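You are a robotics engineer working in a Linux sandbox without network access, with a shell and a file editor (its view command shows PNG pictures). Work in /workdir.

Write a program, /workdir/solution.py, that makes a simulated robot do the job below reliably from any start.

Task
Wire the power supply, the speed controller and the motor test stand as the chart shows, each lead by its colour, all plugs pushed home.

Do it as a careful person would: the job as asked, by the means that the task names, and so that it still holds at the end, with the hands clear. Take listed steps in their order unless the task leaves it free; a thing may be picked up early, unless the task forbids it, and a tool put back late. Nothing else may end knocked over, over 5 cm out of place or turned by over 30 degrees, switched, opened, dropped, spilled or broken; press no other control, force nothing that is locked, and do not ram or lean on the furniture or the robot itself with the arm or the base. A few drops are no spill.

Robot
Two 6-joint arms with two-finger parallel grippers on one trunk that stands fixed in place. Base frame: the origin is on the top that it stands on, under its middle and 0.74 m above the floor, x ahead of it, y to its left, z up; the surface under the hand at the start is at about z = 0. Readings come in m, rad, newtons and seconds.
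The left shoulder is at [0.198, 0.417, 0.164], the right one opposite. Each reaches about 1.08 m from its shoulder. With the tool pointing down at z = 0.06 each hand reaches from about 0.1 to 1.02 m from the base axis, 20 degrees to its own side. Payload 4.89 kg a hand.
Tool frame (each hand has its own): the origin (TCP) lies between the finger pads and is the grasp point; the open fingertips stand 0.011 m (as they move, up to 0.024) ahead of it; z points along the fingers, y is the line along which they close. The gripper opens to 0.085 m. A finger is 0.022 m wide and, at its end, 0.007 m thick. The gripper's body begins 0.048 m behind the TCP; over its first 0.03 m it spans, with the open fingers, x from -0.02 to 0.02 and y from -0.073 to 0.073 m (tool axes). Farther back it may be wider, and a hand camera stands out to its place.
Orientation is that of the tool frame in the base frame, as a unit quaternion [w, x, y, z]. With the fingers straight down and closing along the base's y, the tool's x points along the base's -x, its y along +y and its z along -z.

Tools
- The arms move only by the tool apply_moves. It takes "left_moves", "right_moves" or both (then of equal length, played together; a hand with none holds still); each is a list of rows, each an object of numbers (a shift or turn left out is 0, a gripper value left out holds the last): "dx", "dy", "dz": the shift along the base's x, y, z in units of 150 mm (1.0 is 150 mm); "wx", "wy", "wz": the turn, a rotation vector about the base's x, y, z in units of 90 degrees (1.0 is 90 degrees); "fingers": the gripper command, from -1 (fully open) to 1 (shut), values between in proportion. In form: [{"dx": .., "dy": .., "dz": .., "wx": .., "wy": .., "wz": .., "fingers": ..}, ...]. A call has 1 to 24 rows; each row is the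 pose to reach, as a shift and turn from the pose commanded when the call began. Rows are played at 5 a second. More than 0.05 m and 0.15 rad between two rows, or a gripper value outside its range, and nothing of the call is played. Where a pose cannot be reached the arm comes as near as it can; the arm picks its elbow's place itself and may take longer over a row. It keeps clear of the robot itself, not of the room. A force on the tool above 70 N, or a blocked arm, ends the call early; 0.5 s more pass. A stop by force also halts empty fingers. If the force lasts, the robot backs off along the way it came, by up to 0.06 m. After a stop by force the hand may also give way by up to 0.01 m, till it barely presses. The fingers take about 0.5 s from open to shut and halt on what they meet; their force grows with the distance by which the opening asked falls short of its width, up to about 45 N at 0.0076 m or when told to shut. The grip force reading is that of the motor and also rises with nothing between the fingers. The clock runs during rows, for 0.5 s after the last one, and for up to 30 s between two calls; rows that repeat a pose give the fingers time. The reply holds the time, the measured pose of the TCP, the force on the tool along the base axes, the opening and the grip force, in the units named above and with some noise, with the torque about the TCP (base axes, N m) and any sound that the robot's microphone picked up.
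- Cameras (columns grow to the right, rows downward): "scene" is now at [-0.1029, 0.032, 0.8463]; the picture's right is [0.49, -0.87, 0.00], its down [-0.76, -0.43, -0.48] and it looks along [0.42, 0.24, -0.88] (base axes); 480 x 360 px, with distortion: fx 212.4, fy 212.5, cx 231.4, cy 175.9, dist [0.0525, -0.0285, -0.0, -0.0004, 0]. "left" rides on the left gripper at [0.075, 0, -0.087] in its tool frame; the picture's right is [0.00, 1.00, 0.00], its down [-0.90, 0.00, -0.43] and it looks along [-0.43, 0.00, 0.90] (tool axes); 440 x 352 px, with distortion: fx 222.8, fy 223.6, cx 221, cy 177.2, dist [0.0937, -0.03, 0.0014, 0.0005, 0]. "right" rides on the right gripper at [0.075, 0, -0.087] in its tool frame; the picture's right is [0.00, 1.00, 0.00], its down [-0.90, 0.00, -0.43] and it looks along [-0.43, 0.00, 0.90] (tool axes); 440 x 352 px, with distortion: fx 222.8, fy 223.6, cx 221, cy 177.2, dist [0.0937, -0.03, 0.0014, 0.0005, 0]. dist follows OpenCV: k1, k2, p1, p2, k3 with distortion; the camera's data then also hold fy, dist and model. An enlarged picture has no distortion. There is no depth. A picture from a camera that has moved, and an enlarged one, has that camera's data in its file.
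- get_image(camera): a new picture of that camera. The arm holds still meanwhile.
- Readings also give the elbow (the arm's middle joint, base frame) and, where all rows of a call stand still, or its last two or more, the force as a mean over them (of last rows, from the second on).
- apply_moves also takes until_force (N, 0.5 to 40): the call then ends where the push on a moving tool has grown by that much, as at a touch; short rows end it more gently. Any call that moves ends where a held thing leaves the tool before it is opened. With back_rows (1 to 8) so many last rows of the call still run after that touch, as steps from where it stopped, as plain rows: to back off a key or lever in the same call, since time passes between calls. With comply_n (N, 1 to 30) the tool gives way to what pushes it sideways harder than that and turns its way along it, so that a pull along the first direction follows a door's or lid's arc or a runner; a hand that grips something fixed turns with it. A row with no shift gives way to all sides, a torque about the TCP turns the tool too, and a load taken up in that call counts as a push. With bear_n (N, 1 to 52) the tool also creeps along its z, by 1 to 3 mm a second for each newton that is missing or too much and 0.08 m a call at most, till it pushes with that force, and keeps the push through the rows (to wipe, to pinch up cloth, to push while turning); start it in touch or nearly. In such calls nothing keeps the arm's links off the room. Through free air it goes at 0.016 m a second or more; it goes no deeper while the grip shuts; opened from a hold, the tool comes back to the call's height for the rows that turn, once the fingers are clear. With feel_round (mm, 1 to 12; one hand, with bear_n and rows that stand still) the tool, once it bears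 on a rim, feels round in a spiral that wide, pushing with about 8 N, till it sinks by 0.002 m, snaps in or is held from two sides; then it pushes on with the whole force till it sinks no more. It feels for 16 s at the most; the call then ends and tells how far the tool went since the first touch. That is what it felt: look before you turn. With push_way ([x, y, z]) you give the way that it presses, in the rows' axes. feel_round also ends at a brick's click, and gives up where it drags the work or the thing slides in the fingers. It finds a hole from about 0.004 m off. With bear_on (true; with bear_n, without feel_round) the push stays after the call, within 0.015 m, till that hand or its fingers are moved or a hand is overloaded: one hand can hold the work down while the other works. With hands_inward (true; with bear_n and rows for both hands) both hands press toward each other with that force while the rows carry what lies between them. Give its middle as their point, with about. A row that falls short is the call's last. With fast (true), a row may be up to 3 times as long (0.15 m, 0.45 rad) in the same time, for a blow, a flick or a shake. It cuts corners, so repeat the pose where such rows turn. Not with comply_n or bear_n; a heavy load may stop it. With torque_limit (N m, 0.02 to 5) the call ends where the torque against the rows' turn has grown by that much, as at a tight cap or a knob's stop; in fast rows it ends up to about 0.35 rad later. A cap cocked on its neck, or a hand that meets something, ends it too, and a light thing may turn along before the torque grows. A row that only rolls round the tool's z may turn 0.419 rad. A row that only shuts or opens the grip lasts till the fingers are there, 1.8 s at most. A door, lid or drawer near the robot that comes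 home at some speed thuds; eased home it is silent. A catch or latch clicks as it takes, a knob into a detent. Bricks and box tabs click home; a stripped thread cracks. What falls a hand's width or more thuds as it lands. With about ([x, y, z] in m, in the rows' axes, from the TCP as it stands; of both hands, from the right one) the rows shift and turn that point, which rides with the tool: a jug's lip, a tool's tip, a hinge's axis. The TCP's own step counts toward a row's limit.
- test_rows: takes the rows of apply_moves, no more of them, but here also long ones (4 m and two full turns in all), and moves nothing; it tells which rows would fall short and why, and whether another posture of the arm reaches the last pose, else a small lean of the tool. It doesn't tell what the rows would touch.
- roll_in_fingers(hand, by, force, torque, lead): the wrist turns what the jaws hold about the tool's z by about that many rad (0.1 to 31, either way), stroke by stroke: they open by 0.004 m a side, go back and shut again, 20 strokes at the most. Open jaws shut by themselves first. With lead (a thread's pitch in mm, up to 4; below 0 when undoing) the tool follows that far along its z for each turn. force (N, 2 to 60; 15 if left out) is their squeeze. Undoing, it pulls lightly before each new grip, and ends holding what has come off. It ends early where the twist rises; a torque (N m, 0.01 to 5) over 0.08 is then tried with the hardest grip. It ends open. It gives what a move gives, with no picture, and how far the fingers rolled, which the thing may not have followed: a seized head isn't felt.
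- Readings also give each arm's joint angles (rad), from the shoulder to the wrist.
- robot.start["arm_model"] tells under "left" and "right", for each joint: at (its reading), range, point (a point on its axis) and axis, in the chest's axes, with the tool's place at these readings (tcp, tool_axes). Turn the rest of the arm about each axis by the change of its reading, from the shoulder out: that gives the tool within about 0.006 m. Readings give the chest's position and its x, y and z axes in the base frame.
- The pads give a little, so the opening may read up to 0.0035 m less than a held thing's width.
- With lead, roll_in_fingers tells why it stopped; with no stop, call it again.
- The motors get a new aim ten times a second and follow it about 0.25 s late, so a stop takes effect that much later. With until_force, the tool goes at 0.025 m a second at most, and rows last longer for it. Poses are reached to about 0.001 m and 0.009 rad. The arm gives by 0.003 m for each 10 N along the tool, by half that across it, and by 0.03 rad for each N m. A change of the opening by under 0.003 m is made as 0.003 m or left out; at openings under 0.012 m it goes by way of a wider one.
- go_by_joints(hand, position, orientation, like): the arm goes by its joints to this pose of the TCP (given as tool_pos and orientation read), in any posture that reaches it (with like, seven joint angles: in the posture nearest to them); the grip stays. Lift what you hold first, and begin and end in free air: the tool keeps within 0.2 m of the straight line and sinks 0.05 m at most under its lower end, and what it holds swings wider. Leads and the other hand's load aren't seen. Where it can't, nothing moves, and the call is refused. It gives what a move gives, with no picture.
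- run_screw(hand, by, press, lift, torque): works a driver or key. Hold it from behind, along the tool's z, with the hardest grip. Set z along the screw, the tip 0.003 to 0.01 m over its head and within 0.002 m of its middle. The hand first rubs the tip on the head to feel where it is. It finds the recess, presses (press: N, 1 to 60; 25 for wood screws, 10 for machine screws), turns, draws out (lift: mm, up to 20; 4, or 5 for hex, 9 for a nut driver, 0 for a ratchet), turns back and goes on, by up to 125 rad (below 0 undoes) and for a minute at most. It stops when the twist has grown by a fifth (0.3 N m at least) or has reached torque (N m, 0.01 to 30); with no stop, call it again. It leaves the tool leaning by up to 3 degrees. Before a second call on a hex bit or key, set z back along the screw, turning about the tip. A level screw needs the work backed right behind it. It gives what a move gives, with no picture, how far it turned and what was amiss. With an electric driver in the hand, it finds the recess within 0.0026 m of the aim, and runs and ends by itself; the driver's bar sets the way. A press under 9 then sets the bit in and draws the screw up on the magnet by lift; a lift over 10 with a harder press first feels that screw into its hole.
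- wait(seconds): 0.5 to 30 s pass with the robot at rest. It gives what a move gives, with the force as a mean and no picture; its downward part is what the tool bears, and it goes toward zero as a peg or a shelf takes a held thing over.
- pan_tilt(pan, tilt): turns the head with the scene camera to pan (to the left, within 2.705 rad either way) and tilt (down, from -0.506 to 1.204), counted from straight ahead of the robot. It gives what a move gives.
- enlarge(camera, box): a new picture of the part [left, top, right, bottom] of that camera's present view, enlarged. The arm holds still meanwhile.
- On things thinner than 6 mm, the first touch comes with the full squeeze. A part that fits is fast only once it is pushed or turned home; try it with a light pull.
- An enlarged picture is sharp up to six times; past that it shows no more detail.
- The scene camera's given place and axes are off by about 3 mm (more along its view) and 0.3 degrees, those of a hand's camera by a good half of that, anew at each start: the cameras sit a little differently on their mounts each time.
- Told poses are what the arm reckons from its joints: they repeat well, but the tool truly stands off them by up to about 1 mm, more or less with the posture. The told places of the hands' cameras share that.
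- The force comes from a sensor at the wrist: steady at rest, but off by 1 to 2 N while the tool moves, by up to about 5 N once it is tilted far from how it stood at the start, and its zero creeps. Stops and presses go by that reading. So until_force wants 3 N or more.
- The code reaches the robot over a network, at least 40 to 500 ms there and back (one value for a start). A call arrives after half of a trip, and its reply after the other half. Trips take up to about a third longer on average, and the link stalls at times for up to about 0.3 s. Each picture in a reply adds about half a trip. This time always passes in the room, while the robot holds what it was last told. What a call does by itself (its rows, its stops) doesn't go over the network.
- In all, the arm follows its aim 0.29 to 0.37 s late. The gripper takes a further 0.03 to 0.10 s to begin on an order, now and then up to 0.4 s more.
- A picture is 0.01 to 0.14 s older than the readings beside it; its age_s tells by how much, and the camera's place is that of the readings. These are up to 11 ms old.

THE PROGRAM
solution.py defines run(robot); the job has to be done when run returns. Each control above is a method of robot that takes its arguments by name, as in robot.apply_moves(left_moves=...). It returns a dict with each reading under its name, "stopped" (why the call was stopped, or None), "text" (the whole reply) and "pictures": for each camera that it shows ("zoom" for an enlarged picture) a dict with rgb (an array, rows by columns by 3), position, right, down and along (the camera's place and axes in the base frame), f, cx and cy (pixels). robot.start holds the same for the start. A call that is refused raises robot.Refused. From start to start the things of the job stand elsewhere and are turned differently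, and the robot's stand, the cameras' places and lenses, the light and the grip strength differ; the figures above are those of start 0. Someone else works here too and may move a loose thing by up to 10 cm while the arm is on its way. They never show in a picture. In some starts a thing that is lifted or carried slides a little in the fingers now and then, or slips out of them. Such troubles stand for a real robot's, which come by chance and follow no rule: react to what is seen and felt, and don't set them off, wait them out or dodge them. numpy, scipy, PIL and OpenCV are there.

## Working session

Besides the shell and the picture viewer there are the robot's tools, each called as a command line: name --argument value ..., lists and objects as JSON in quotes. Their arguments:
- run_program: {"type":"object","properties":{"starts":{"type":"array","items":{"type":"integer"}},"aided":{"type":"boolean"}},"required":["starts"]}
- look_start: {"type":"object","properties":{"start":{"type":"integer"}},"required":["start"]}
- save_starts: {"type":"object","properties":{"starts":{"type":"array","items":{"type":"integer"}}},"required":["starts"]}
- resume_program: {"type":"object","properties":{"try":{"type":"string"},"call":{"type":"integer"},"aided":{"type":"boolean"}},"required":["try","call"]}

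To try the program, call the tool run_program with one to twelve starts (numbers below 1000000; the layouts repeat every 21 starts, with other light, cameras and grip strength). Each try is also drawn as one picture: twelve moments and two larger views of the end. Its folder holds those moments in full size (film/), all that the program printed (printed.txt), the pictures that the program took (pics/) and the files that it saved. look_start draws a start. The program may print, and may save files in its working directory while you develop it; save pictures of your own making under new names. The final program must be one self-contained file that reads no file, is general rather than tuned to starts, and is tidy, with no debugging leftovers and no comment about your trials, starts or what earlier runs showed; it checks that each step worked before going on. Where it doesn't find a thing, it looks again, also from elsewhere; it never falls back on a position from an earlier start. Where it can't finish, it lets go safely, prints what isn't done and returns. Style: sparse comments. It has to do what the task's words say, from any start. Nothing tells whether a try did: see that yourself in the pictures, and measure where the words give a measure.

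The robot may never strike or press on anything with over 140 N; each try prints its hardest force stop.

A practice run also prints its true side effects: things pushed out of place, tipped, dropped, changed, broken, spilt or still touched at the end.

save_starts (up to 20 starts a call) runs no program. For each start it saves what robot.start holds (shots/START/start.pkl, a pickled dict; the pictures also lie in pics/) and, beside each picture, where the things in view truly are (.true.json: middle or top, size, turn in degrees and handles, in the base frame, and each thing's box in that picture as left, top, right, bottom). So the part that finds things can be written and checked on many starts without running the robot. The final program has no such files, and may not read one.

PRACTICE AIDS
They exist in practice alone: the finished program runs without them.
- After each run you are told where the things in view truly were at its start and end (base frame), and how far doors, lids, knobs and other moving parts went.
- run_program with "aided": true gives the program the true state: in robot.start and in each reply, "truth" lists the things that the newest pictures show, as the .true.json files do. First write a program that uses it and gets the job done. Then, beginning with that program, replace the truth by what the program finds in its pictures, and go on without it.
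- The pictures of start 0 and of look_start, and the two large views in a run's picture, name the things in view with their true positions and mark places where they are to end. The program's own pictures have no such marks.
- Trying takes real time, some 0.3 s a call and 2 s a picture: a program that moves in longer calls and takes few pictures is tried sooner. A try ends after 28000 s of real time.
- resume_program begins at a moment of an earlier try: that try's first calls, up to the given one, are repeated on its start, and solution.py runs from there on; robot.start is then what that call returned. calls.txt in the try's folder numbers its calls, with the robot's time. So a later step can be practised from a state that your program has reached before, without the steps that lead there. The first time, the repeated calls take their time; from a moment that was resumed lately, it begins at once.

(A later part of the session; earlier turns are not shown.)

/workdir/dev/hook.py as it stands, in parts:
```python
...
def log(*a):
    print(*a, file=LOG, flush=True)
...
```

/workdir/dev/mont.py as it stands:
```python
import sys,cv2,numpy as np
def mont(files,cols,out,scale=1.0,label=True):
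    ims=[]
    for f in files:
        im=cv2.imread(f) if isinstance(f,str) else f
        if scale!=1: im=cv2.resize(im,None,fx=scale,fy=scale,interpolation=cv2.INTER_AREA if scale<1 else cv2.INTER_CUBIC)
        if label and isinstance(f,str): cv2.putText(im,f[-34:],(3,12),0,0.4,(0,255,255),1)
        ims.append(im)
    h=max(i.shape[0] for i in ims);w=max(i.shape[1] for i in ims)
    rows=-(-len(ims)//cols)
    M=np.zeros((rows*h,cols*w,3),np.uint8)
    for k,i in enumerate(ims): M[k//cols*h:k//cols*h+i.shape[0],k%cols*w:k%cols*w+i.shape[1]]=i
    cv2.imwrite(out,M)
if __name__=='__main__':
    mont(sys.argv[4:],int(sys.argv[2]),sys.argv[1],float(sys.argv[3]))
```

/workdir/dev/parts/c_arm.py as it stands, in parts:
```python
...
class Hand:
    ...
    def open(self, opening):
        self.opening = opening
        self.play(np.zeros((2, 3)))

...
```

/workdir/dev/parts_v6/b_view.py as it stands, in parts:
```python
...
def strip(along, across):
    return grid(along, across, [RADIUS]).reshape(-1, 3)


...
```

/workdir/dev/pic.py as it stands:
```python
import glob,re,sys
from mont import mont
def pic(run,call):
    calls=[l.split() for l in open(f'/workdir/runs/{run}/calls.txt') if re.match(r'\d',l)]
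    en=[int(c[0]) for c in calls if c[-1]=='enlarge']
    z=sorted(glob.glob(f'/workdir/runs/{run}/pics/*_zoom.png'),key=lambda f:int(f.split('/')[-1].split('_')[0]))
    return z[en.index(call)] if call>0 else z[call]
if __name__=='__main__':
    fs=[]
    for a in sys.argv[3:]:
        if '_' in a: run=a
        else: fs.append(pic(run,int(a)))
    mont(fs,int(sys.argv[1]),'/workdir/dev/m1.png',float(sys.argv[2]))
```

View /workdir/dev/m1.png

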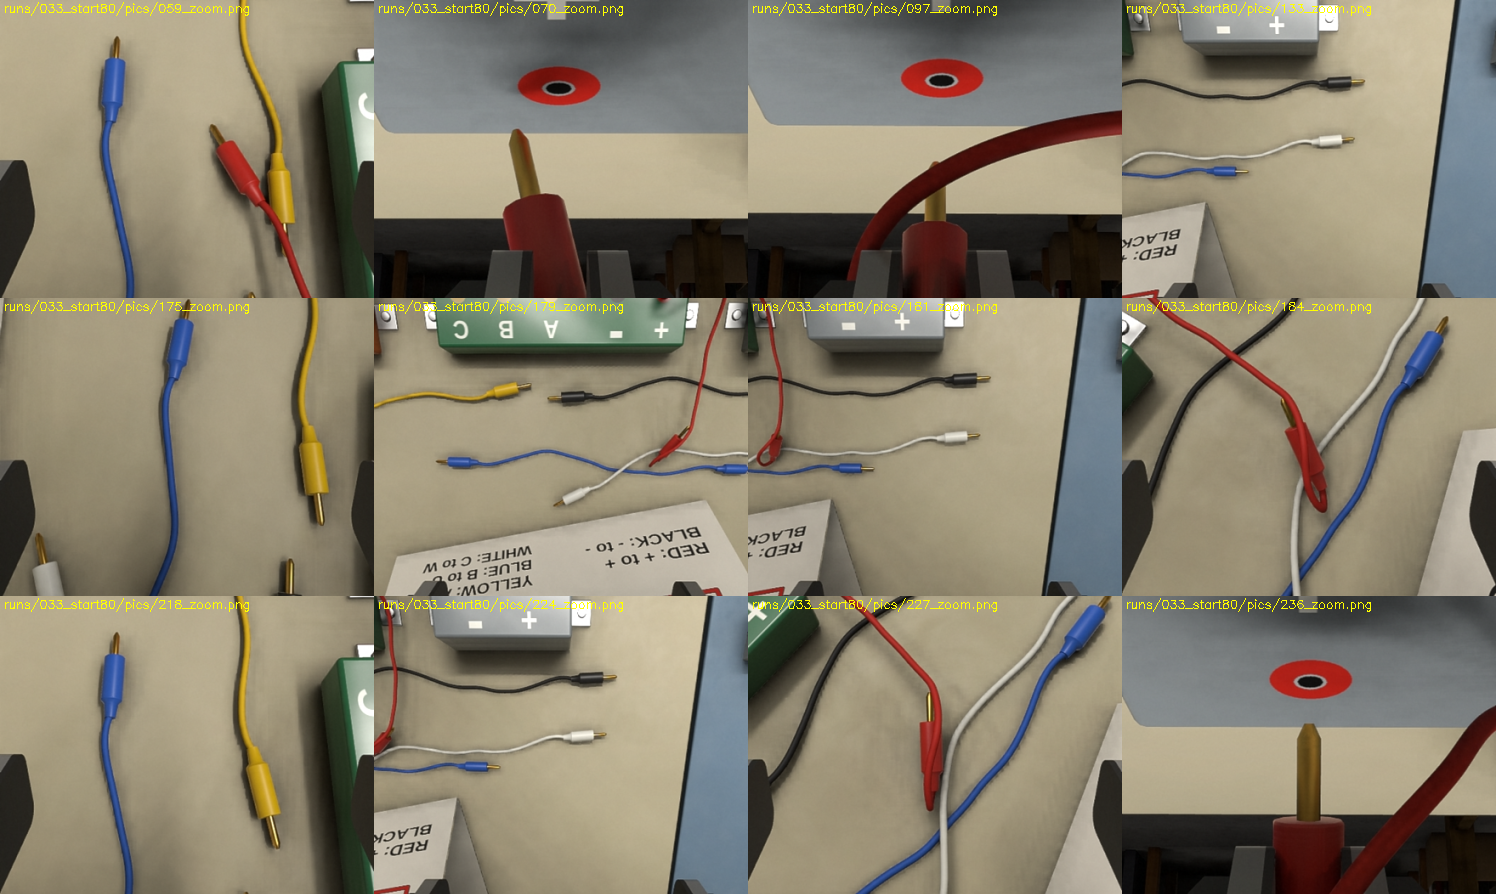

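```bash
cd /workdir/dev; L(){ awk -v a=$2 -v b=$3 '{if($1+0>0&&$0!~/^ {6}/) f=($1>=a&&$1<=b)} f' ../runs/$1/log.txt | grep -v "^STATE" | cut -c1-150; }; L 033_start80 485 545; L 033_start80 684 725 | grep -v "leave<\|look_from"; grep "^ *[0-9]* \(sight\|look_close\|empty\)" ../runs/033_start80/log.txt | awk '$1>480{printf "%s ",$1}'
```

```text
485 take<second_end mv16 11s t1323.7 p[0.3425 0.2039 0.135 ] 269/45 j6 1.10 F[ 2.7  1.6 -0.3] T[-0.22  0.3  -0.27] w0.0853 g0  
486 look_close<take enlarge 1s 
      close [0.3284 0.1636 0.006 ] 294.0 1.71 off [-0.0263  0.0145] (0.74, array([254.,  45.]))
487 close_on<take mv3 4s t1325.6 p[0.3225 0.1907 0.06  ] 253/45 j6 0.89 F[2.6 1.8 0.9] T[-0.12  0.25 -0.19] w0.0344 g0  
488 close_on<take mv5 9s t1327.5 p[0.3221 0.1907 0.0252] 254/45 j6 0.90 F[2.1 1.1 0.4] T[-0.08  0.2  -0.15] w0.0344 g0  
489 close_on<take mv5 9s t1329.5 p[0.3221 0.1908 0.0251] 254/45 j6 0.90 F[2.  0.8 0.3] T[-0.07  0.22 -0.15] w0.0121 g23  
490 second_end<wire_next mv2 12s t1331.5 p[0.3221 0.1908 0.0548] 254/45 j6 0.90 F[ 1.2  1.8 -0.3] T[-0.21  0.15 -0.08] w0.0121 g23  
491 second_end<wire_next mv16 86s t1344.4 p[0.3054 0.4031 0.2001] 324/-21 j6 2.34 F[-0.6 -0.5  0.4] T[ 0.05 -0.11 -0.02] w0.0121 g23  
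492 second_end<wire_next mv16 106s t1357.8 p[0.2441 0.529  0.1196] 360/-45 j6 2.63 F[0.  0.2 1.4] T[ 0.02 -0.14  0.  ] w0.0121 g23  
493 sight<seat enlarge 2s 
      held [-1.2 -0.   9.6  0.8] 0.83 ring [-0.  -0.3  0.4] 0.58
SWEEP supply -
494 sweep<seat mv23 88s t1368.3 p[0.2443 0.5302 0.1194] 360/-45 j6 2.64 F[-0.4  0.3  1.3] T[-0.02 -0.16  0.01] w0.0121 g23  
495 sight<seat enlarge 1s 
      held [-1.2 -0.1  9.6  0.8] 0.82 ring [0.  0.9 0.8] 0.67
496 enter<seat mv7 21s t1371.5 p[0.2414 0.5301 0.1101] 360/-37 j6 2.53 F[-0.1 -0.3  1.5] T[ 0.09 -0.08 -0.01] w0.0121 g22  
497 enter<seat mv5 11s t1373.4 p[0.2421 0.5302 0.1081] 360/-37 j6 2.53 F[-0.2  1.1  6.9] T[ 0.14  0.08 -0.03] w0.0121 g23  
      tip [ 1.1 -0.2  0.9] depth 0.0
498 enter<seat mv6 15s t1375.4 p[0.2433 0.5294 0.1168] 360/-45 j6 2.62 F[ 0.  -0.4  0.9] T[ 0.08 -0.09 -0.05] w0.0121 g23  
499 sight<enter enlarge 1s 
      held [-1.  -0.  10.1 -0.8] 0.87 ring [0.  0.  0.4] 0.66
500 enter<seat mv7 20s t1378.7 p[0.2418 0.5291 0.1112] 360/-37 j6 2.53 F[-0.3 -0.4  1.6] T[ 0.07 -0.18 -0.03] w0.0121 g23  
501 enter<seat mv5 13s t1380.5 p[0.2426 0.5297 0.1078] 360/-37 j6 2.53 F[-0.4  0.3  5.6] T[ 0.05 -0.14 -0.01] w0.0121 g23  
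      tip [-0.1  0.5 -0.1] depth 1.8
502 enter<seat mv5 13s t1382.4 p[0.2424 0.5293 0.1064] 360/-38 j6 2.53 F[-1.5 -0.4  5.4] T[ 0.03 -0.06  0.  ] w0.0121 g23  
      tip [-0.4  0.  -1.4] depth 1.8
503 enter<seat mv5 16s t1384.3 p[0.2417 0.5295 0.0988] 360/-37 j6 2.53 F[-2.   0.4  6.8] T[ 0.01 -0.12  0.03] w0.0121 g23  
      tip [-1.   0.4 -9.1] depth 1.8
504 push<seat mv5 11s t1386.1 p[0.242  0.5296 0.0976] 360/-38 j6 2.54 F[-4.3 -2.4 20.4] T[ 0.03  0.14 -0.01] w0.0121 g23  
505 push<seat mv5 9s t1388.0 p[0.2419 0.5299 0.0953] 360/-38 j6 2.54 F[-7.   1.5 23.8] T[-0.01  0.3   0.04] w0.0121 g23  
506 push<seat mv5 13s t1389.8 p[0.2419 0.5297 0.0908] 360/-38 j6 2.54 F[-6.7 -1.6 27.6] T[0.03 0.43 0.03] w0.0121 g23  
507 push<seat mv5 10s t1391.7 p[0.243  0.5296 0.0857] 360/-38 j6 2.54 F[-6.4 -1.3 32.5] T[0.03 0.34 0.01] w0.0121 g22  
      tip [ -0.2   0.4 -22. ] False
508 shove<seat mv2 11s t1394.0 p[0.243  0.5296 0.0858] 360/-38 j6 2.55 F[-0.2  0.   1.1] T[ 0.03 -0.1   0.01] w0.0180 g0  
509 shove<seat mv3 6s t1395.5 p[0.2418 0.5294 0.0919] 360/-37 j6 2.53 F[-0.6 -0.7  1.6] T[ 0.09 -0.19 -0.08] w0.0180 g0  
510 shove<seat mv7 11s t1397.7 p[0.2335 0.5298 0.1139] 360/-20 j6 2.27 F[-0.3  0.5  0.3] T[-0.03 -0.03  0.  ] w0.0180 g0  
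511 shove<seat mv5 19s t1400.0 p[0.2334 0.5297 0.1138] 360/-20 j6 2.27 F[0.1 0.1 0.3] T[-0.06  0.01  0.01] w0.0077 g37  
512 push<shove mv5 17s t1401.8 p[0.2346 0.5304 0.1125] 360/-20 j6 2.27 F[-1.9 -5.  29.9] T[0.02 0.26 0.01] w0.0077 g37  
513 push<shove mv5 19s t1403.7 p[0.2347 0.5304 0.1125] 360/-21 j6 2.28 F[-2.7 -5.8 33.1] T[-0.03  0.33  0.03] w0.0077 g37  
514 push<shove mv5 19s t1405.5 p[0.2348 0.5303 0.1124] 360/-21 j6 2.28 F[-4.2 -7.9 42.6] T[-0.09  0.43  0.05] w0.0077 g37  
515 push<shove mv5 20s t1407.4 p[0.2349 0.5303 0.1123] 360/-21 j6 2.28 F[-5.4 -9.4 48.9] T[-0.11  0.5   0.05] w0.0077 g37  
      shoved 2.2 False
516 leave<seat mv2 22s t1409.7 p[0.2348 0.5301 0.1125] 360/-21 j6 2.28 F[ 0.5 -0.5 -0.2] T[ 0.09  0.09 -0.03] w0.0245 g0  
517 leave<seat mv6 30s t1414.3 p[0.2648 0.5293 0.1807] 360/-20 j6 2.36 F[ 0.3 -0.6 -0.3] T[ 0.1   0.06 -0.05] w0.0245 g0  
518 unplug<seat mv5 5s t1416.2 p[0.2934 0.5302 0.1395] 360/-45 j6 2.70 F[-0.7  0.1  1.3] T[-0.01 -0.21  0.02] w0.0245 g0  
519 unplug<seat mv9 9s t1418.9 p[0.2437 0.5296 0.0896] 360/-45 j6 2.63 F[-0.5  0.2  1.7] T[ 0.05 -0.19  0.04] w0.0245 g0  
520 unplug<seat mv5 7s t1421.0 p[0.2438 0.5296 0.0896] 360/-45 j6 2.63 F[-0.6 -0.3  1.6] T[ 0.07 -0.17  0.01] w0.0121 g37  
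521 unplug<seat mv10 21s t1423.8 p[0.2432 0.5293 0.1199] 360/-45 j6 2.64 F[-0.2 -0.4  0.7] T[ 0.07 -0.08 -0.06] w0.0121 g37  
522 sight<seat enlarge 2s 
      held [-2.9 -0.6  1.5 -0.4] 0.81 ring [0.  0.1 0.3] 0.66
SWEEP supply -
523 sweep<seat mv20 83s t1434.0 p[0.2434 0.5296 0.1192] 360/-45 j6 2.62 F[-1.5 -0.7  0.9] T[ 0.08 -0.24 -0.06] w0.0121 g37  
524 sight<seat enlarge 2s 
      held [-3.  -0.6  1.5  0. ] 0.82 ring [0.  0.1 0.4] 0.65
525 enter<seat mv5 15s t1436.9 p[0.245  0.5296 0.1062] 360/-45 j6 2.64 F[-1.1  0.1  1.4] T[ 0.02 -0.26  0.02] w0.0121 g37  
526 enter<seat mv5 15s t1438.8 p[0.2447 0.5296 0.1018] 360/-45 j6 2.64 F[-1.1  0.   1.5] T[ 0.02 -0.24  0.  ] w0.0121 g37  
      tip [-0.1  0.8 -0.9] depth 0.0
527 enter<seat mv5 15s t1440.6 p[0.2444 0.5295 0.097 ] 360/-46 j6 2.64 F[-4.8  0.4  5.5] T[ 0.08 -0.01 -0.03] w0.0121 g36  
      tip [-0.7  0.8 -5.5] depth 0.0
528 push<seat mv5 13s t1442.4 p[0.2448 0.5291 0.0928] 360/-46 j6 2.65 F[-7.9 -1.  20.4] T[ 0.09  0.08 -0.02] w0.0121 g37  
529 push<seat mv5 12s t1444.3 p[0.2444 0.5297 0.0898] 360/-46 j6 2.64 F[-8.5  0.1 17.2] T[-0.01  0.06  0.04] w0.0121 g37  
530 push<seat mv5 15s t1446.2 p[0.2444 0.5297 0.0879] 360/-46 j6 2.65 F[-8.8 -1.9 28.5] T[ 0.04  0.26 -0.02] w0.0115 g37  
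531 push<seat mv5 18s t1448.0 p[0.2445 0.5296 0.0866] 360/-47 j6 2.65 F[-10.   -1.7  36.3] T[0.02 0.31 0.09] w0.0115 g36  
532 push<seat mv5 19s t1449.9 p[0.2451 0.5295 0.0856] 360/-47 j6 2.66 F[-7.9 -3.9 40.8] T[0.08 0.42 0.04] w0.0115 g37  
      tip [ -0.8   0.8 -16.5] False
533 shove<seat mv2 29s t1452.8 p[0.2452 0.5296 0.0864] 360/-46 j6 2.66 F[-0.3 -0.2  2.3] T[ 0.1  -0.21 -0.04] w0.0177 g0  
534 shove<seat mv3 10s t1454.3 p[0.2446 0.5288 0.0914] 360/-45 j6 2.63 F[-0.5 -0.5  1.2] T[ 0.11 -0.16 -0.04] w0.0177 g0  
535 shove<seat mv10 19s t1457.2 p[0.2337 0.5313 0.1141] 360/-20 j6 2.26 F[-1.   0.1 -0.1] T[ 0.02 -0.13  0.01] w0.0177 g0  
536 shove<seat mv5 26s t1459.7 p[0.2336 0.5309 0.1141] 360/-20 j6 2.27 F[-0.7  0.  -0.5] T[ 0.07 -0.05  0.  ] w0.0077 g29  
537 push<shove mv5 19s t1461.5 p[0.2342 0.5311 0.1128] 360/-20 j6 2.27 F[-2.2 -4.5 30.1] T[-0.08  0.28  0.02] w0.0077 g28  
538 push<shove mv5 15s t1463.3 p[0.2343 0.5311 0.1127] 360/-20 j6 2.27 F[-2.6 -5.2 33.1] T[-0.08  0.33  0.02] w0.0077 g30  
539 push<shove mv5 15s t1465.2 p[0.2348 0.531  0.1122] 360/-20 j6 2.27 F[-3.3 -6.5 41. ] T[-0.15  0.4   0.06] w0.0077 g29  
540 push<shove mv5 13s t1466.6 p[0.2355 0.5305 0.1117] 360/-21 j6 2.28 F[0.2 0.1 2.3] T[-0.01  0.02  0.  ] w0.0077 g31 stopped in row 4 (left hand): t
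      shoved 1.6 False
541 leave<seat mv2 11s t1468.0 p[0.2354 0.5302 0.1109] 360/-21 j6 2.28 F[-0.2 -0.1  0.3] T[ 0.02 -0.04  0.  ] w0.0236 g0  stops so far: 1, the hardest
542 leave<seat mv6 29s t1472.8 p[0.2662 0.5309 0.1948] 360/-21 j6 2.37 F[-0.9  0.6 -0.6] T[-0.04 -0.07  0.  ] w0.0236 g0  stops so far: 1, the hardest
543 unplug<seat mv5 5s t1474.6 p[0.2942 0.5299 0.1395] 360/-45 j6 2.70 F[-0.8 -0.3  1.9] T[ 0.05 -0.22 -0.01] w0.0236 g0  stops so far: 1, the hardest
544 unplug<seat mv9 9s t1477.3 p[0.2432 0.5306 0.0899] 360/-45 j6 2.63 F[0.1 0.3 0.5] T[-0.01 -0.03  0.04] w0.0236 g0  stops so far: 1, the hardest at
545 unplug<seat mv5 11s t1479.5 p[0.2431 0.5302 0.0899] 360/-45 j6 2.63 F[-0.3  0.1  1.6] T[-0.01 -0.15  0.04] w0.0121 g23  stops so far: 1, the harde
684 push<shove mv5 8s t1865.4 p[0.233  0.5303 0.1131] 360/-20 j6 2.26 F[ -5.6 -11.   45.7] T[-0.22  0.56  0.06] w0.0077 g37  stops so far: 1, the hard
      shoved 3.4 False
687 unplug<seat mv5 3s t1874.2 p[0.2939 0.5299 0.1398] 360/-45 j6 2.71 F[ 0.1 -1.1  1. ] T[ 0.16 -0.06 -0.09] w0.0245 g0  stops so far: 1, the hardest
688 unplug<seat mv9 4s t1876.8 p[0.2431 0.5303 0.0892] 360/-45 j6 2.62 F[-0.3 -0.5  1.3] T[ 0.1  -0.15 -0.04] w0.0245 g0  stops so far: 1, the hardest
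689 unplug<seat mv5 5s t1878.9 p[0.2432 0.5302 0.0892] 360/-45 j6 2.63 F[-0.4 -1.   1.7] T[ 0.16 -0.17 -0.05] w0.0121 g37  stops so far: 1, the hardes
690 unplug<seat mv10 10s t1881.7 p[0.2427 0.5297 0.1194] 360/-45 j6 2.63 F[ 0.1 -0.3  0.1] T[ 0.07 -0.02 -0.05] w0.0121 g37  stops so far: 1, the hard
691 sight<seat enlarge 1s 
      held [-3.7 -0.3  1.5  0. ] 0.81 ring [0.  0.1 0.4] 0.57
SWEEP supply -
692 sweep<seat mv21 38s t1892.0 p[0.244  0.5295 0.119 ] 360/-45 j6 2.63 F[-0.2  0.1  0.9] T[-0.01 -0.1   0.01] w0.0121 g36  stops so far: 1, the harde
693 sight<seat enlarge 1s 
      held [-3.3 -0.4  1.5  0.4] 0.81 ring [0.  0.  0.7] 0.58
694 enter<seat mv5 8s t1894.9 p[0.2449 0.5295 0.1056] 360/-45 j6 2.63 F[-0.1 -0.8  0.3] T[ 0.11 -0.04 -0.07] w0.0121 g37  stops so far: 1, the hardest
695 enter<seat mv5 6s t1896.7 p[0.2446 0.5295 0.1009] 360/-45 j6 2.63 F[-1.6 -0.4  4.7] T[ 0.03 -0.05 -0.02] w0.0121 g37  stops so far: 1, the hardest
      tip [-0.1  0.5 -1.8] depth 0.0
696 enter<seat mv5 6s t1898.6 p[0.2446 0.5292 0.118 ] 360/-45 j6 2.63 F[-0.3 -1.   0.4] T[ 0.13 -0.08 -0.13] w0.0121 g37  stops so far: 1, the hardest
697 sight<enter enlarge 1s 
      held [-3.  -0.4  1.5  0.4] 0.81 ring [0.  0.1 0.1] 0.56
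698 enter<seat mv5 7s t1901.5 p[0.24   0.5292 0.1041] 360/-45 j6 2.63 F[ 0.  -0.2  1.3] T[ 0.05 -0.12 -0.04] w0.0121 g38  stops so far: 1, the hardest
699 enter<seat mv5 5s t1903.3 p[0.2402 0.5293 0.1016] 360/-45 j6 2.63 F[-0.6 -0.5  8.7] T[-0.03  0.03  0.04] w0.0121 g37  stops so far: 1, the hardest
      tip [0.  0.1 1. ] depth -5.0
700 enter<seat mv3 21s t1909.2 p[0.2421 0.5293 0.0894] 360/-44 j6 2.62 F[0.2 0.1 3.2] T[ 0.07 -0.05 -0.04] w0.0121 g36 stopped in row 3 (left hand): i
701 push<seat mv5 6s t1911.0 p[0.2426 0.5297 0.0889] 360/-45 j6 2.62 F[-3.2 -2.1 23.1] T[-0.07  0.4   0.05] w0.0121 g37  stops so far: 1, the hardest 
702 push<seat mv5 9s t1912.9 p[0.2426 0.5298 0.0889] 360/-45 j6 2.62 F[-0.8 -3.7 24.4] T[-0.07  0.38  0.03] w0.0121 g36  stops so far: 1, the hardest 
703 push<seat mv5 9s t1914.8 p[0.243  0.5298 0.0885] 360/-45 j6 2.63 F[-3.8 -3.6 30.3] T[-0.06  0.54  0.06] w0.0121 g37  stops so far: 1, the hardest 
704 push<seat mv5 9s t1916.6 p[0.2431 0.5298 0.0878] 360/-45 j6 2.63 F[-2.6 -5.2 35.1] T[-0.06  0.54  0.07] w0.0115 g37  stops so far: 1, the hardest 
705 push<seat mv5 9s t1918.5 p[0.2432 0.5298 0.0874] 360/-45 j6 2.63 F[-4.  -5.8 42.6] T[-0.06  0.59  0.1 ] w0.0115 g37  stops so far: 1, the hardest 
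      tip [  3.2   0.7 -13.3] False
706 shove<seat mv2 11s t1920.8 p[0.2432 0.5298 0.0881] 360/-45 j6 2.63 F[ 0.  -0.1  1.7] T[ 0.06 -0.11 -0.01] w0.0177 g0  stops so far: 1, the hardest
707 shove<seat mv3 6s t1922.3 p[0.2422 0.5295 0.092 ] 360/-44 j6 2.61 F[-0.1 -0.1  0.6] T[ 0.03 -0.08  0.01] w0.0177 g0  stops so far: 1, the hardest 
708 shove<seat mv9 8s t1924.9 p[0.2347 0.5301 0.1136] 360/-20 j6 2.27 F[ 0.5  0.  -0.9] T[ 0.02  0.1  -0.02] w0.0177 g0  stops so far: 1, the hardest 
709 shove<seat mv5 11s t1927.3 p[0.2347 0.53   0.1136] 360/-20 j6 2.27 F[ 0.5  0.5 -0.8] T[ 0.01  0.1  -0.01] w0.0071 g30  stops so far: 1, the hardes
710 push<shove mv5 12s t1929.2 p[0.2358 0.5308 0.1128] 360/-21 j6 2.28 F[-1.4 -4.5 29. ] T[-0.01  0.46 -0.01] w0.0071 g30  stops so far: 1, the hardes
711 push<shove mv5 11s t1931.0 p[0.2358 0.5308 0.1123] 360/-21 j6 2.28 F[-2.2 -5.8 35.1] T[-0.07  0.52  0.02] w0.0077 g31  stops so far: 1, the hardes
712 push<shove mv5 9s t1932.9 p[0.2358 0.531  0.1108] 360/-21 j6 2.29 F[-3.6 -6.3 42.8] T[-0.23  0.45  0.09] w0.0077 g32  heard: snap stops so far: 1,
713 push<shove mv5 6s t1934.8 p[0.2359 0.531  0.1107] 360/-21 j6 2.29 F[-4.4 -6.6 45.6] T[-0.29  0.53  0.12] w0.0077 g32  stops so far: 1, the hardest
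      shoved 0.8 True
718 empty_sockets<work enlarge 1s 
720 empty_sockets<work enlarge 1s 
722 empty_sockets<work enlarge 1s 
723 withdraw<withdraw mv3 3s t1957.0 p[0.3616 0.0151 0.2497] 180/32 j6 0.46 F[-0.1 -0.1 -0.2] T[ 0.06  0.01 -0.05] w0.0853 g0  stops so far: 1, the ha
486 493 495 499 522 524 559 566 569 589 591 634 648 656 663 665 669 691 693 697 718 720 722 
```

```bash
cd /workdir/dev; python3 pic.py 4 .85 033_start80 493 495 499 522 524 566 569 663 665 691 693 718; tail -5 ../runs/033_start80/printed.txt
```

```text
Trying again: the red plug has slipped
Trying again: the red plug is not where it should be
Trying again: the black plug does not go home in supply -
Trying again: the black plug does not go home in supply -
Trying again: the black plug is not where it should be
```

View /workdir/dev/m1.png

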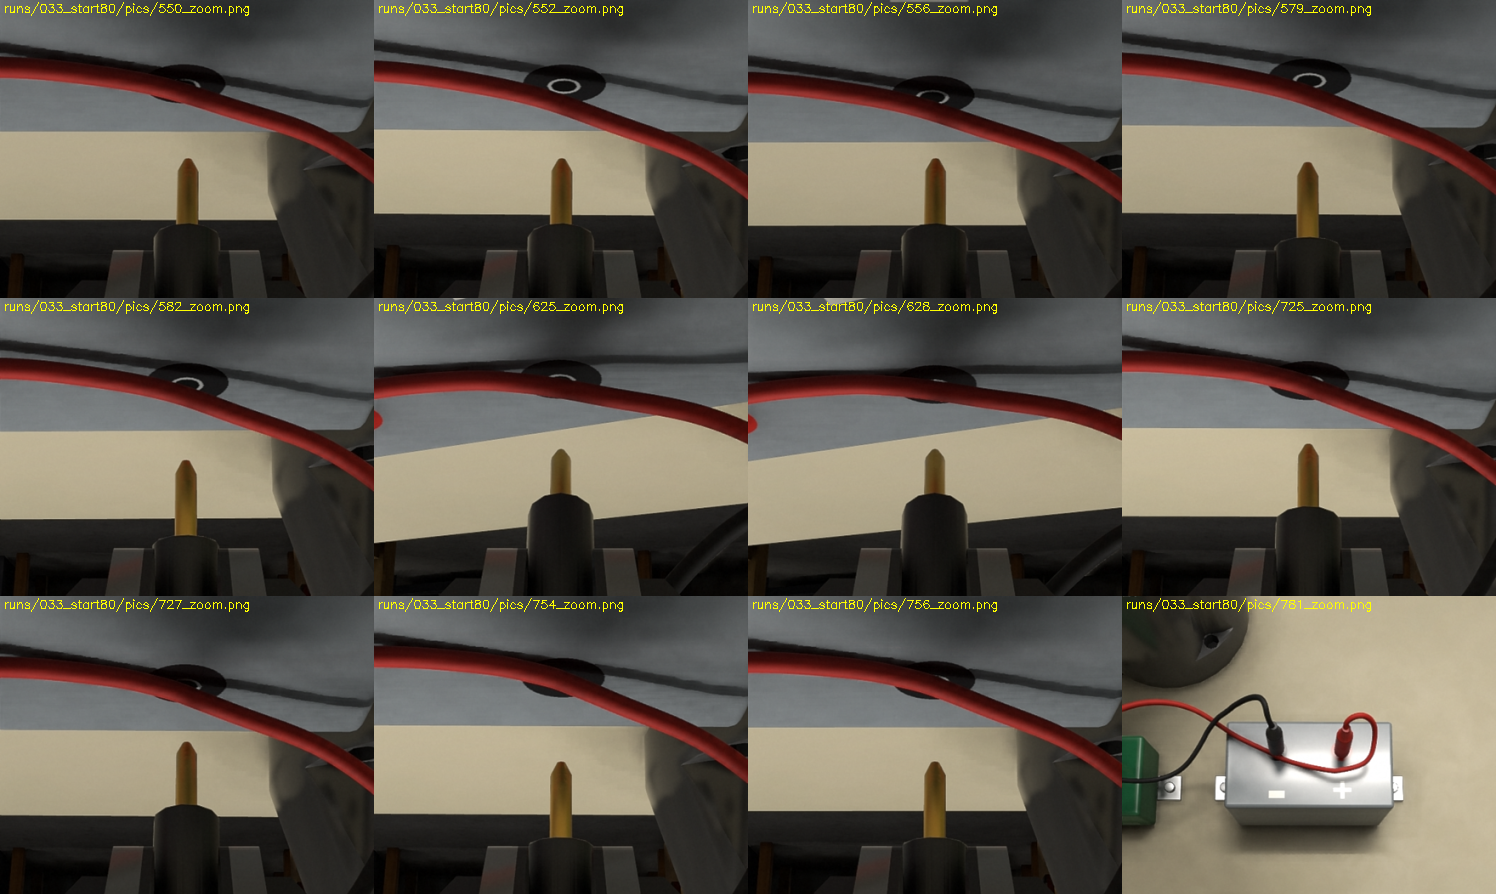

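```bash
cd /workdir/dev; cat > shoves.py <<'E'
import re,glob,sys,collections
C=collections.Counter()
for r in sorted(sum((glob.glob(f'/workdir/runs/{a}*') for a in sys.argv[1:]),[])):
    L=open(r+'/log.txt').read().split('\n'); snap=False; ws=[]; pre=False; F=0
    for l in L:
        m=re.match(r' *(\d+) (\S+) .*p\[.*\] (-?\d+)/(-?\d+) j6.*F\[(.*?)\].* w(\S+) g(\d+)',l)
        if 'sight<seat' in l: snap=False; ws=[]
        if m:
            if m.group(2).startswith('shove') and int(m.group(7))>10: ws.append(m.group(6)); pre=snap; pit=m.group(4)
            if m.group(2).startswith('push'): F=float(m.group(5).split()[2])
            if 'snap' in l: snap=True
        if 'shoved' in l:
            C[(pre,snap,tuple(ws),pit)]+=1
            if not pre: print(r[-11:],pre,snap,ws,l.strip(),F)
            ws=[]
for k,v in sorted(C.items()): print(k,v)
E
python3 shoves.py 032 033
```

```text
032_start63 False True ['0.0078'] shoved 0.1 True 34.1
032_start63 False True ['0.0078'] shoved -0.1 True 32.7
032_start64 False True [] shoved -2.2 True 41.7
032_start71 False True [] shoved -1.2 True 34.4
032_start71 False True [] shoved -2.1 True 46.8
032_start71 False True ['0.0075'] shoved 0.7 True 32.0
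033_start67 False False ['0.0072'] shoved 2.6 False 44.7
033_start67 False False ['0.0072'] shoved 2.0 False 42.6
033_start68 False True ['0.0077'] shoved -0.0 True 33.2
033_start74 False True ['0.0075'] shoved 0.2 True 33.0
033_start75 False True ['0.0077'] shoved 0.4 True 38.7
033_start75 False True ['0.0115', '0.0119', '0.0077'] shoved 1.1 True 37.2
033_start75 False True [] shoved -0.5 True 31.6
033_start77 False True ['0.0073'] shoved -0.3 True 39.5
033_start80 False False ['0.0121', '0.0000'] shoved 8.7 False 40.9
033_start80 False False ['0.0115', '0.0115', '0.0115'] shoved 13.4 False 39.5
033_start80 False True ['0.0071'] shoved -0.7 True 35.6
033_start80 False True ['0.0077'] shoved -0.2 True 37.1
033_start80 False False ['0.0077'] shoved 2.2 False 48.9
033_start80 False False ['0.0077'] shoved 1.6 False 2.3
033_start80 False False ['0.0077'] shoved 1.5 False 44.6
033_start80 False False ['0.0071'] shoved 1.4 False 46.4
033_start80 False False ['0.0077'] shoved 3.4 False 45.7
033_start80 False True ['0.0071'] shoved 0.8 True 45.6
033_start81 False True ['0.0077'] shoved 0.2 True 32.8
033_start81 False True [] shoved -0.6 True 31.4
033_start82 False True ['0.0076'] shoved 0.8 True 32.9
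(False, False, ('0.0071',), '-20') 1
(False, False, ('0.0072',), '-20') 2
(False, False, ('0.0077',), '-20') 4
(False, False, ('0.0115', '0.0115', '0.0115'), '-20') 1
(False, False, ('0.0121', '0.0000'), '-20') 1
(False, True, (), '-19') 1
(False, True, (), '-20') 4
(False, True, ('0.0071',), '-20') 2
(False, True, ('0.0073',), '-20') 1
(False, True, ('0.0075',), '-20') 2
(False, True, ('0.0076',), '-20') 1
(False, True, ('0.0077',), '-20') 4
(False, True, ('0.0078',), '-20') 2
(False, True, ('0.0115', '0.0119', '0.0077'), '-20') 1
(True, True, (), '-20') 10
(True, True, ('0.0059',), '-20') 1
(True, True, ('0.0060',), '-20') 4
(True, True, ('0.0061',), '-20') 1
(True, True, ('0.0063',), '-20') 3
(True, True, ('0.0064',), '-20') 8
(True, True, ('0.0065',), '-20') 47
(True, True, ('0.0066',), '-20') 6
(True, True, ('0.0067',), '-19') 1
(True, True, ('0.0067',), '-20') 31
(True, True, ('0.0068',), '-19') 1
(True, True, ('0.0068',), '-20') 51
(True, True, ('0.0069',), '-20') 7
(True, True, ('0.0072',), '-19') 1
(True, True, ('0.0072',), '-20') 6
```

```bash
cd /workdir/dev; for r in ../runs/032* ../runs/033*; do echo $(basename $r) $(grep -B1 -A4 SWEEP $r/log.txt | grep -o "SWEEP.*\|ring.*\|^ *[0-9]* sight" | sed 's/ring.*] //' | tr '\n' ' '); done; L(){ awk -v a=$2 -v b=$3 '{if($1+0>0&&$0!~/^ {6}/) f=($1>=a&&$1<=b)} f' ../runs/$1/log.txt | grep -v "^STATE" | cut -c1-150; }; grep -n "CHOSE\|LAY\|SETBACK\|DOUBT\|DRAW\|limit\|SNAG\|SWEEP\|leant\|pop\|shoved.*False\|LANDING\|sight" ../runs/033_start67/log.txt | cut -c1-120
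```

```text
032_start63 0.59 SWEEP supply - 100 sight 0.69 0.53 SWEEP U 0.64 SWEEP U 276 sight 0.71
032_start64
032_start65
032_start66
032_start69
032_start71
032_start72
032_start76
033_start67 0.6 SWEEP supply - 32 sight 0.68 0.69 SWEEP supply - 55 sight 0.69
033_start68
033_start70
033_start73
033_start74
033_start75 0.66 SWEEP U 91 sight 0.71
033_start77
033_start78
033_start79
033_start80 0.58 SWEEP supply - 495 sight 0.67 0.66 SWEEP supply - 524 sight 0.65 0.58 SWEEP supply - 569 sight 0.55 0.55 SWEEP supply - 591 sight 0.55 0.57 SWEEP supply - 665 sight 0.6 0.57 SWEEP supply - 693 sight 0.58
033_start81
033_start82
32:CHOSE black (0.0, array([0.3265, 0.4437]), 0)
39:LANDING 0.43 supply - [0.3554 0.4843 0.006 ] -50.76268129855125 -45.0
44: 30 sight<seat enlarge 3s 
46:SWEEP supply -
48: 32 sight<seat enlarge 3s 
66:      shoved 2.6 False
73: 53 sight<seat enlarge 2s 
75:SWEEP supply -
77: 55 sight<seat enlarge 3s 
96:      shoved 2.0 False
103:SETBACK the black plug does not go home in supply -
126:CHOSE red (0.0, array([ 0.4142, -0.0269]), 0)
133:LANDING 0.61 supply + [0.3454 0.528  0.006 ] -53.43206850128084 -45.0
138: 97 sight<seat enlarge 2s 
167:119 sight<seat enlarge 1s 
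194:CHOSE blue (0.0, array([0.407 , 0.1782]), 0)
201:LANDING 0.81 U [0.3952 0.0475 0.006 ] -39.072301337702726 0.0
207:143 sight<seat enlarge 1s 
237:166 sight<seat enlarge 2s 
263:CHOSE white (0.0, array([0.3675, 0.4317]), 0)
270:LANDING 0.62 C [0.3954 0.5016 0.006 ] 39.02901637854968 -14.999999999999998
275:190 sight<seat enlarge 3s 
304:LAY [0.3554 0.5194 0.006 ] 89.97835752042349
320:225 sight<seat enlarge 2s 
351:CHOSE yellow (0.0, array([0.3324, 0.3423]), 0)
358:LANDING 0.83 V [ 0.3552 -0.031   0.006 ] -50.76268129855125 -14.999999999999998
363:255 sight<seat enlarge 3s 
396:280 sight<seat enlarge 2s 
426:CHOSE black (0.0, array([0.3426, 0.3863]), 0)
433:LANDING 0.04 supply - [0.3654 0.4913 0.006 ] -48.01284841821787 -45.0
438:311 sight<seat enlarge 1s 
459:SETBACK the black plug is not where it should be
468:CHOSE black (0.9, array([0.4019, 0.6214]), 180)
473:337 unplug<wire_next mv10 23s t1040.5 p[0.244  0.6807 0.1196] 360/-45 j6 2.36 F[ 0.1  2.8 -3.4] T[-0.28  0.3   0.27]
474:LANDING 0.16 supply - [0.3954 0.5178 0.006 ] -39.072301337702726 -29.999999999999996
479:342 sight<seat enlarge 1s 
501:SETBACK the black plug is not where it should be
510:CHOSE black (0.9, array([0.3974, 0.6282]), 180)
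517:LAY [0.3554 0.5301 0.006 ] -90.02164247957651
533:383 sight<seat enlarge 1s 
539:387 sight<enter enlarge 2s 
```

```bash
cd /workdir/dev; python3 pic.py 4 .85 033_start67 30 32 53 55 311 342 383 -3 032_start63 100 276 033_start75 91 -3;  L(){ awk -v a=$2 -v b=$3 '{if($1+0>0&&$0!~/^ {6}/) f=($1>=a&&$1<=b)} f' ../runs/$1/log.txt | grep -v "^STATE" | cut -c1-150; }; L 033_start67 300 384 | grep -v "push<\|enter<\|shove<\|look_from\|  tip"
```

```text
301 survey<wire_next enlarge 3s 
      black [0.3426 0.3863] 278 1.47 [0.0]
      black [0.3456 0.7125] 146 1.34 [0.03]
CHOSE black (0.0, array([0.3426, 0.3863]), 0)
302 take<wire_next mv16 36s t937.0 p[0.3344 0.4452 0.1348] 279/45 j6 0.46 F[-0.6 -1.6 -1.9] T[-0.01 -0.17  0.13] w0.0851 g0  
303 look_close<take enlarge 3s 
      close [0.3419 0.387  0.006 ] 279.0 1.7 off [-0.0007  0.0008] (0.09, array([279.,  45.]))
304 close_on<take mv3 17s t939.0 p[0.3367 0.4153 0.06  ] 279/45 j6 0.52 F[-0.9 -2.1 -1.5] T[ 0.09 -0.19  0.16] w0.0243 g0  
305 close_on<take mv5 17s t941.0 p[0.3374 0.4165 0.0249] 280/45 j6 0.53 F[-0.9 -2.  -1.3] T[ 0.08 -0.19  0.17] w0.0243 g0  
306 close_on<take mv5 47s t948.4 p[0.3374 0.4165 0.0249] 280/45 j6 0.53 F[-0.7 -1.9 -1. ] T[ 0.09 -0.18  0.16] w0.0118 g39  
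LANDING 0.04 supply - [0.3654 0.4913 0.006 ] -48.01284841821787 -45.0
307 first_end<wire_next mv13 130s t963.9 p[0.3654 0.4168 0.3606] 280/45 j6 0.61 F[-1.1 -2.1 -2.5] T[-0.01 -0.24  0.17] w0.0118 g39  
308 first_end<wire_next mv19 23s t968.7 p[0.4176 0.3858 0.3528] 347/-45 j6 2.89 F[-0.2  2.5 -2.7] T[-0.21  0.18  0.23] w0.0122 g39  
309 first_end<wire_next mv16 17s t972.9 p[0.4192 0.6503 0.2333] 360/-45 j6 2.65 F[-0.3  2.5 -3.3] T[-0.25  0.23  0.23] w0.0122 g39  
310 first_end<wire_next mv15 20s t976.8 p[0.2447 0.68   0.1195] 360/-45 j6 2.37 F[ 0.1  2.9 -2.2] T[-0.3   0.18  0.29] w0.0122 g38  
311 sight<seat enlarge 1s 
      held [ 1.4 -0.3 -2.   0.8] 0.89 ring [ 0.  -0.3  1. ] 0.71
      shoved 4.7 True
323 leave<seat mv2 29s t1003.5 p[0.2335 0.6809 0.1154] 360/-21 j6 2.00 F[ 0.   1.8 -1.3] T[-0.25  0.01  0.07] w0.0239 g0  
324 leave<seat mv6 50s t1008.2 p[0.2651 0.6804 0.1907] 360/-20 j6 2.08 F[-0.5  1.8 -1.5] T[-0.24 -0.04  0.09] w0.0239 g0  
325 take<second_end mv13 36s t1011.8 p[0.3256 0.5354 0.1349] 312/45 j6 0.63 F[-1.4 -3.1  0.5] T[ 0.36 -0.18  0.37] w0.0851 g0  
326 look_close<take enlarge 4s 
SETBACK the black plug is not where it should be
328 survey<wire_next enlarge 3s 
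330 survey<wire_next enlarge 2s 
332 survey<wire_next enlarge 1s 
      black [0.4019 0.6214] 31 1.44 [0.9]
CHOSE black (0.9, array([0.4019, 0.6214]), 180)
333 unplug<wire_next mv14 9s t1029.0 p[0.3482 0.4114 0.2201] 273/-21 j6 1.49 F[-1.3 -0.8  1.3] T[ 0.03 -0.21 -0.06] w0.0239 g0  
334 unplug<wire_next mv13 8s t1032.6 p[0.2942 0.6807 0.1403] 360/-45 j6 2.46 F[ 0.3  2.4 -3.1] T[-0.24  0.3   0.23] w0.0239 g0  
335 unplug<wire_next mv9 8s t1035.4 p[0.2449 0.6792 0.0909] 360/-45 j6 2.38 F[ 0.8  3.2 -2.8] T[-0.32  0.33  0.32] w0.0239 g0  
336 unplug<wire_next mv5 9s t1037.6 p[0.2449 0.6793 0.0909] 360/-45 j6 2.38 F[ 0.5  3.2 -2.6] T[-0.32  0.31  0.31] w0.0118 g39  
337 unplug<wire_next mv10 23s t1040.5 p[0.244  0.6807 0.1196] 360/-45 j6 2.36 F[ 0.1  2.8 -3.4] T[-0.28  0.3   0.27] w0.0118 g39  heard: pop
LANDING 0.16 supply - [0.3954 0.5178 0.006 ] -39.072301337702726 -29.999999999999996
338 first_end<wire_next mv10 87s t1053.6 p[0.3646 0.6803 0.3601] 360/-45 j6 2.56 F[-0.1  2.8 -4.1] T[-0.28  0.34  0.27] w0.0118 g39  
339 first_end<wire_next mv14 22s t1057.4 p[0.45   0.3932 0.3587] 353/-30 j6 2.88 F[-1.   2.5 -2.1] T[-0.31 -0.03  0.17] w0.0118 g38  
340 first_end<wire_next mv16 25s t1061.5 p[0.4507 0.6626 0.2212] 360/-30 j6 2.53 F[-0.6  2.3 -2. ] T[-0.28  0.01  0.16] w0.0118 g39  
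341 first_end<wire_next mv15 19s t1065.5 p[0.2443 0.6798 0.1194] 360/-45 j6 2.37 F[ 0.   2.8 -2.5] T[-0.28  0.2   0.29] w0.0118 g39  
342 sight<seat enlarge 1s 
      held [ 0.5 -0.4  0.5  0. ] 0.89 ring [ 0.  -0.1  1.2] 0.71
      shoved 3.5 True
355 leave<seat mv2 24s t1094.2 p[0.2346 0.6805 0.1143] 360/-21 j6 2.00 F[-0.5  2.1 -1.5] T[-0.27 -0.03  0.11] w0.0239 g0  
356 leave<seat mv6 33s t1099.0 p[0.2653 0.6799 0.1874] 360/-20 j6 2.08 F[-0.3  2.  -1.8] T[-0.26  0.    0.08] w0.0239 g0  
357 take<second_end mv12 23s t1102.4 p[0.3492 0.5558 0.1357] 321/45 j6 0.81 F[-2.1 -3.5  1. ] T[ 0.44 -0.22  0.46] w0.0851 g0  
358 look_close<take enlarge 2s 
SETBACK the black plug is not where it should be
360 survey<wire_next enlarge 2s 
362 survey<wire_next enlarge 1s 
364 survey<wire_next enlarge 1s 
      black [0.3974 0.6282] 39 1.41 [0.9]
CHOSE black (0.9, array([0.3974, 0.6282]), 180)
365 take<second_end mv16 8s t1120.1 p[0.4106 0.639  0.1352] 219/0 j6 -0.21 F[-1.  -0.1  0.3] T[ 0.02 -0.21  0.01] w0.0851 g0  
366 look_close<take enlarge 1s 
      close [0.3972 0.6304 0.006 ] 37.0 1.72 off [-0.0002  0.0022] (0.94, array([217.,   0.]))
367 close_on<take mv3 3s t1122.2 p[0.3868 0.6221 0.0608] 217/-0 j6 -0.26 F[-1.   0.5  0.3] T[-0.06 -0.19  0.02] w0.0239 g0  
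368 close_on<take mv5 5s t1124.1 p[0.387  0.6228 0.0262] 217/0 j6 -0.27 F[-0.8  0.5  0.5] T[-0.06 -0.16  0.02] w0.0239 g0  
369 close_on<take mv5 5s t1126.1 p[0.387  0.6228 0.0261] 217/0 j6 -0.27 F[-0.8  0.3  0.4] T[-0.03 -0.16  0.02] w0.0118 g39  
LAY [0.3554 0.5301 0.006 ] -90.02164247957651
370 lay<take mv21 26s t1131.9 p[0.3707 0.5825 0.0509] 140/-0 j6 -1.58 F[-0.9  0.7 -0.1] T[-0.1  -0.17  0.01] w0.0122 g39  
371 lay<take mv20 27s t1137.5 p[0.3551 0.5426 0.0273] 67/0 j6 -2.80 F[-1.3  0.2  0.9] T[-0.02 -0.22  0.03] w0.0122 g38  
372 leave<lay mv2 4s t1139.0 p[0.3551 0.5425 0.0272] 67/0 j6 -2.80 F[-1.   0.5  1. ] T[-0.06 -0.18  0.02] w0.0243 g0  
373 leave<lay mv4 6s t1142.2 p[0.3552 0.5425 0.0773] 67/0 j6 -2.80 F[-0.7  0.3 -0.3] T[-0.03 -0.15  0.01] w0.0243 g0  
374 take<second_end mv16 8s t1146.4 p[0.3555 0.5677 0.1073] 172/23 j6 -0.76 F[-0.7  2.1 -1.9] T[-0.26 -0.03  0.11] w0.0851 g0  
375 take<second_end mv15 24s t1150.4 p[0.3556 0.5887 0.135 ] 270/45 j6 0.30 F[-1.1 -0.7 -2.6] T[-0.18 -0.2   0.14] w0.0851 g0  
376 look_close<take enlarge 4s 
      close [0.3551 0.5318 0.006 ] 265.0 1.74 off [-0.0003  0.0017] (0.05, array([265.,  45.]))
377 close_on<take mv3 16s t1152.4 p[0.3572 0.5609 0.0596] 265/45 j6 0.29 F[-0.8 -0.2 -2.3] T[-0.19 -0.14  0.13] w0.0239 g0  
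378 close_on<take mv5 18s t1154.4 p[0.3572 0.5609 0.0253] 266/45 j6 0.29 F[-0.9 -0.7 -2.1] T[-0.12 -0.17  0.13] w0.0239 g0  
379 close_on<take mv5 21s t1156.6 p[0.3572 0.5609 0.0253] 266/45 j6 0.29 F[-0.7 -0.6 -2.2] T[-0.14 -0.14  0.12] w0.0122 g34  
380 second_end<wire_next mv3 27s t1158.7 p[0.3581 0.5608 0.0554] 266/45 j6 0.29 F[-1.1 -0.5 -3. ] T[-0.2  -0.19  0.13] w0.0122 g34  
381 second_end<wire_next mv20 102s t1169.6 p[0.2983 0.5003 0.2521] 354/-41 j6 2.66 F[ 0.3  3.7 -3.3] T[-0.37  0.29  0.32] w0.0122 g35  
382 second_end<wire_next mv20 107s t1185.8 p[0.2441 0.4948 0.0941] 360/-45 j6 2.71 F[ 0.4  3.1 -3.1] T[-0.32  0.28  0.33] w0.0122 g34  
383 sight<seat enlarge 1s 
      held [  2.   -0.5 -17.2   0.8] 0.89 ring [-0.   0.5  1.8] 0.71
```

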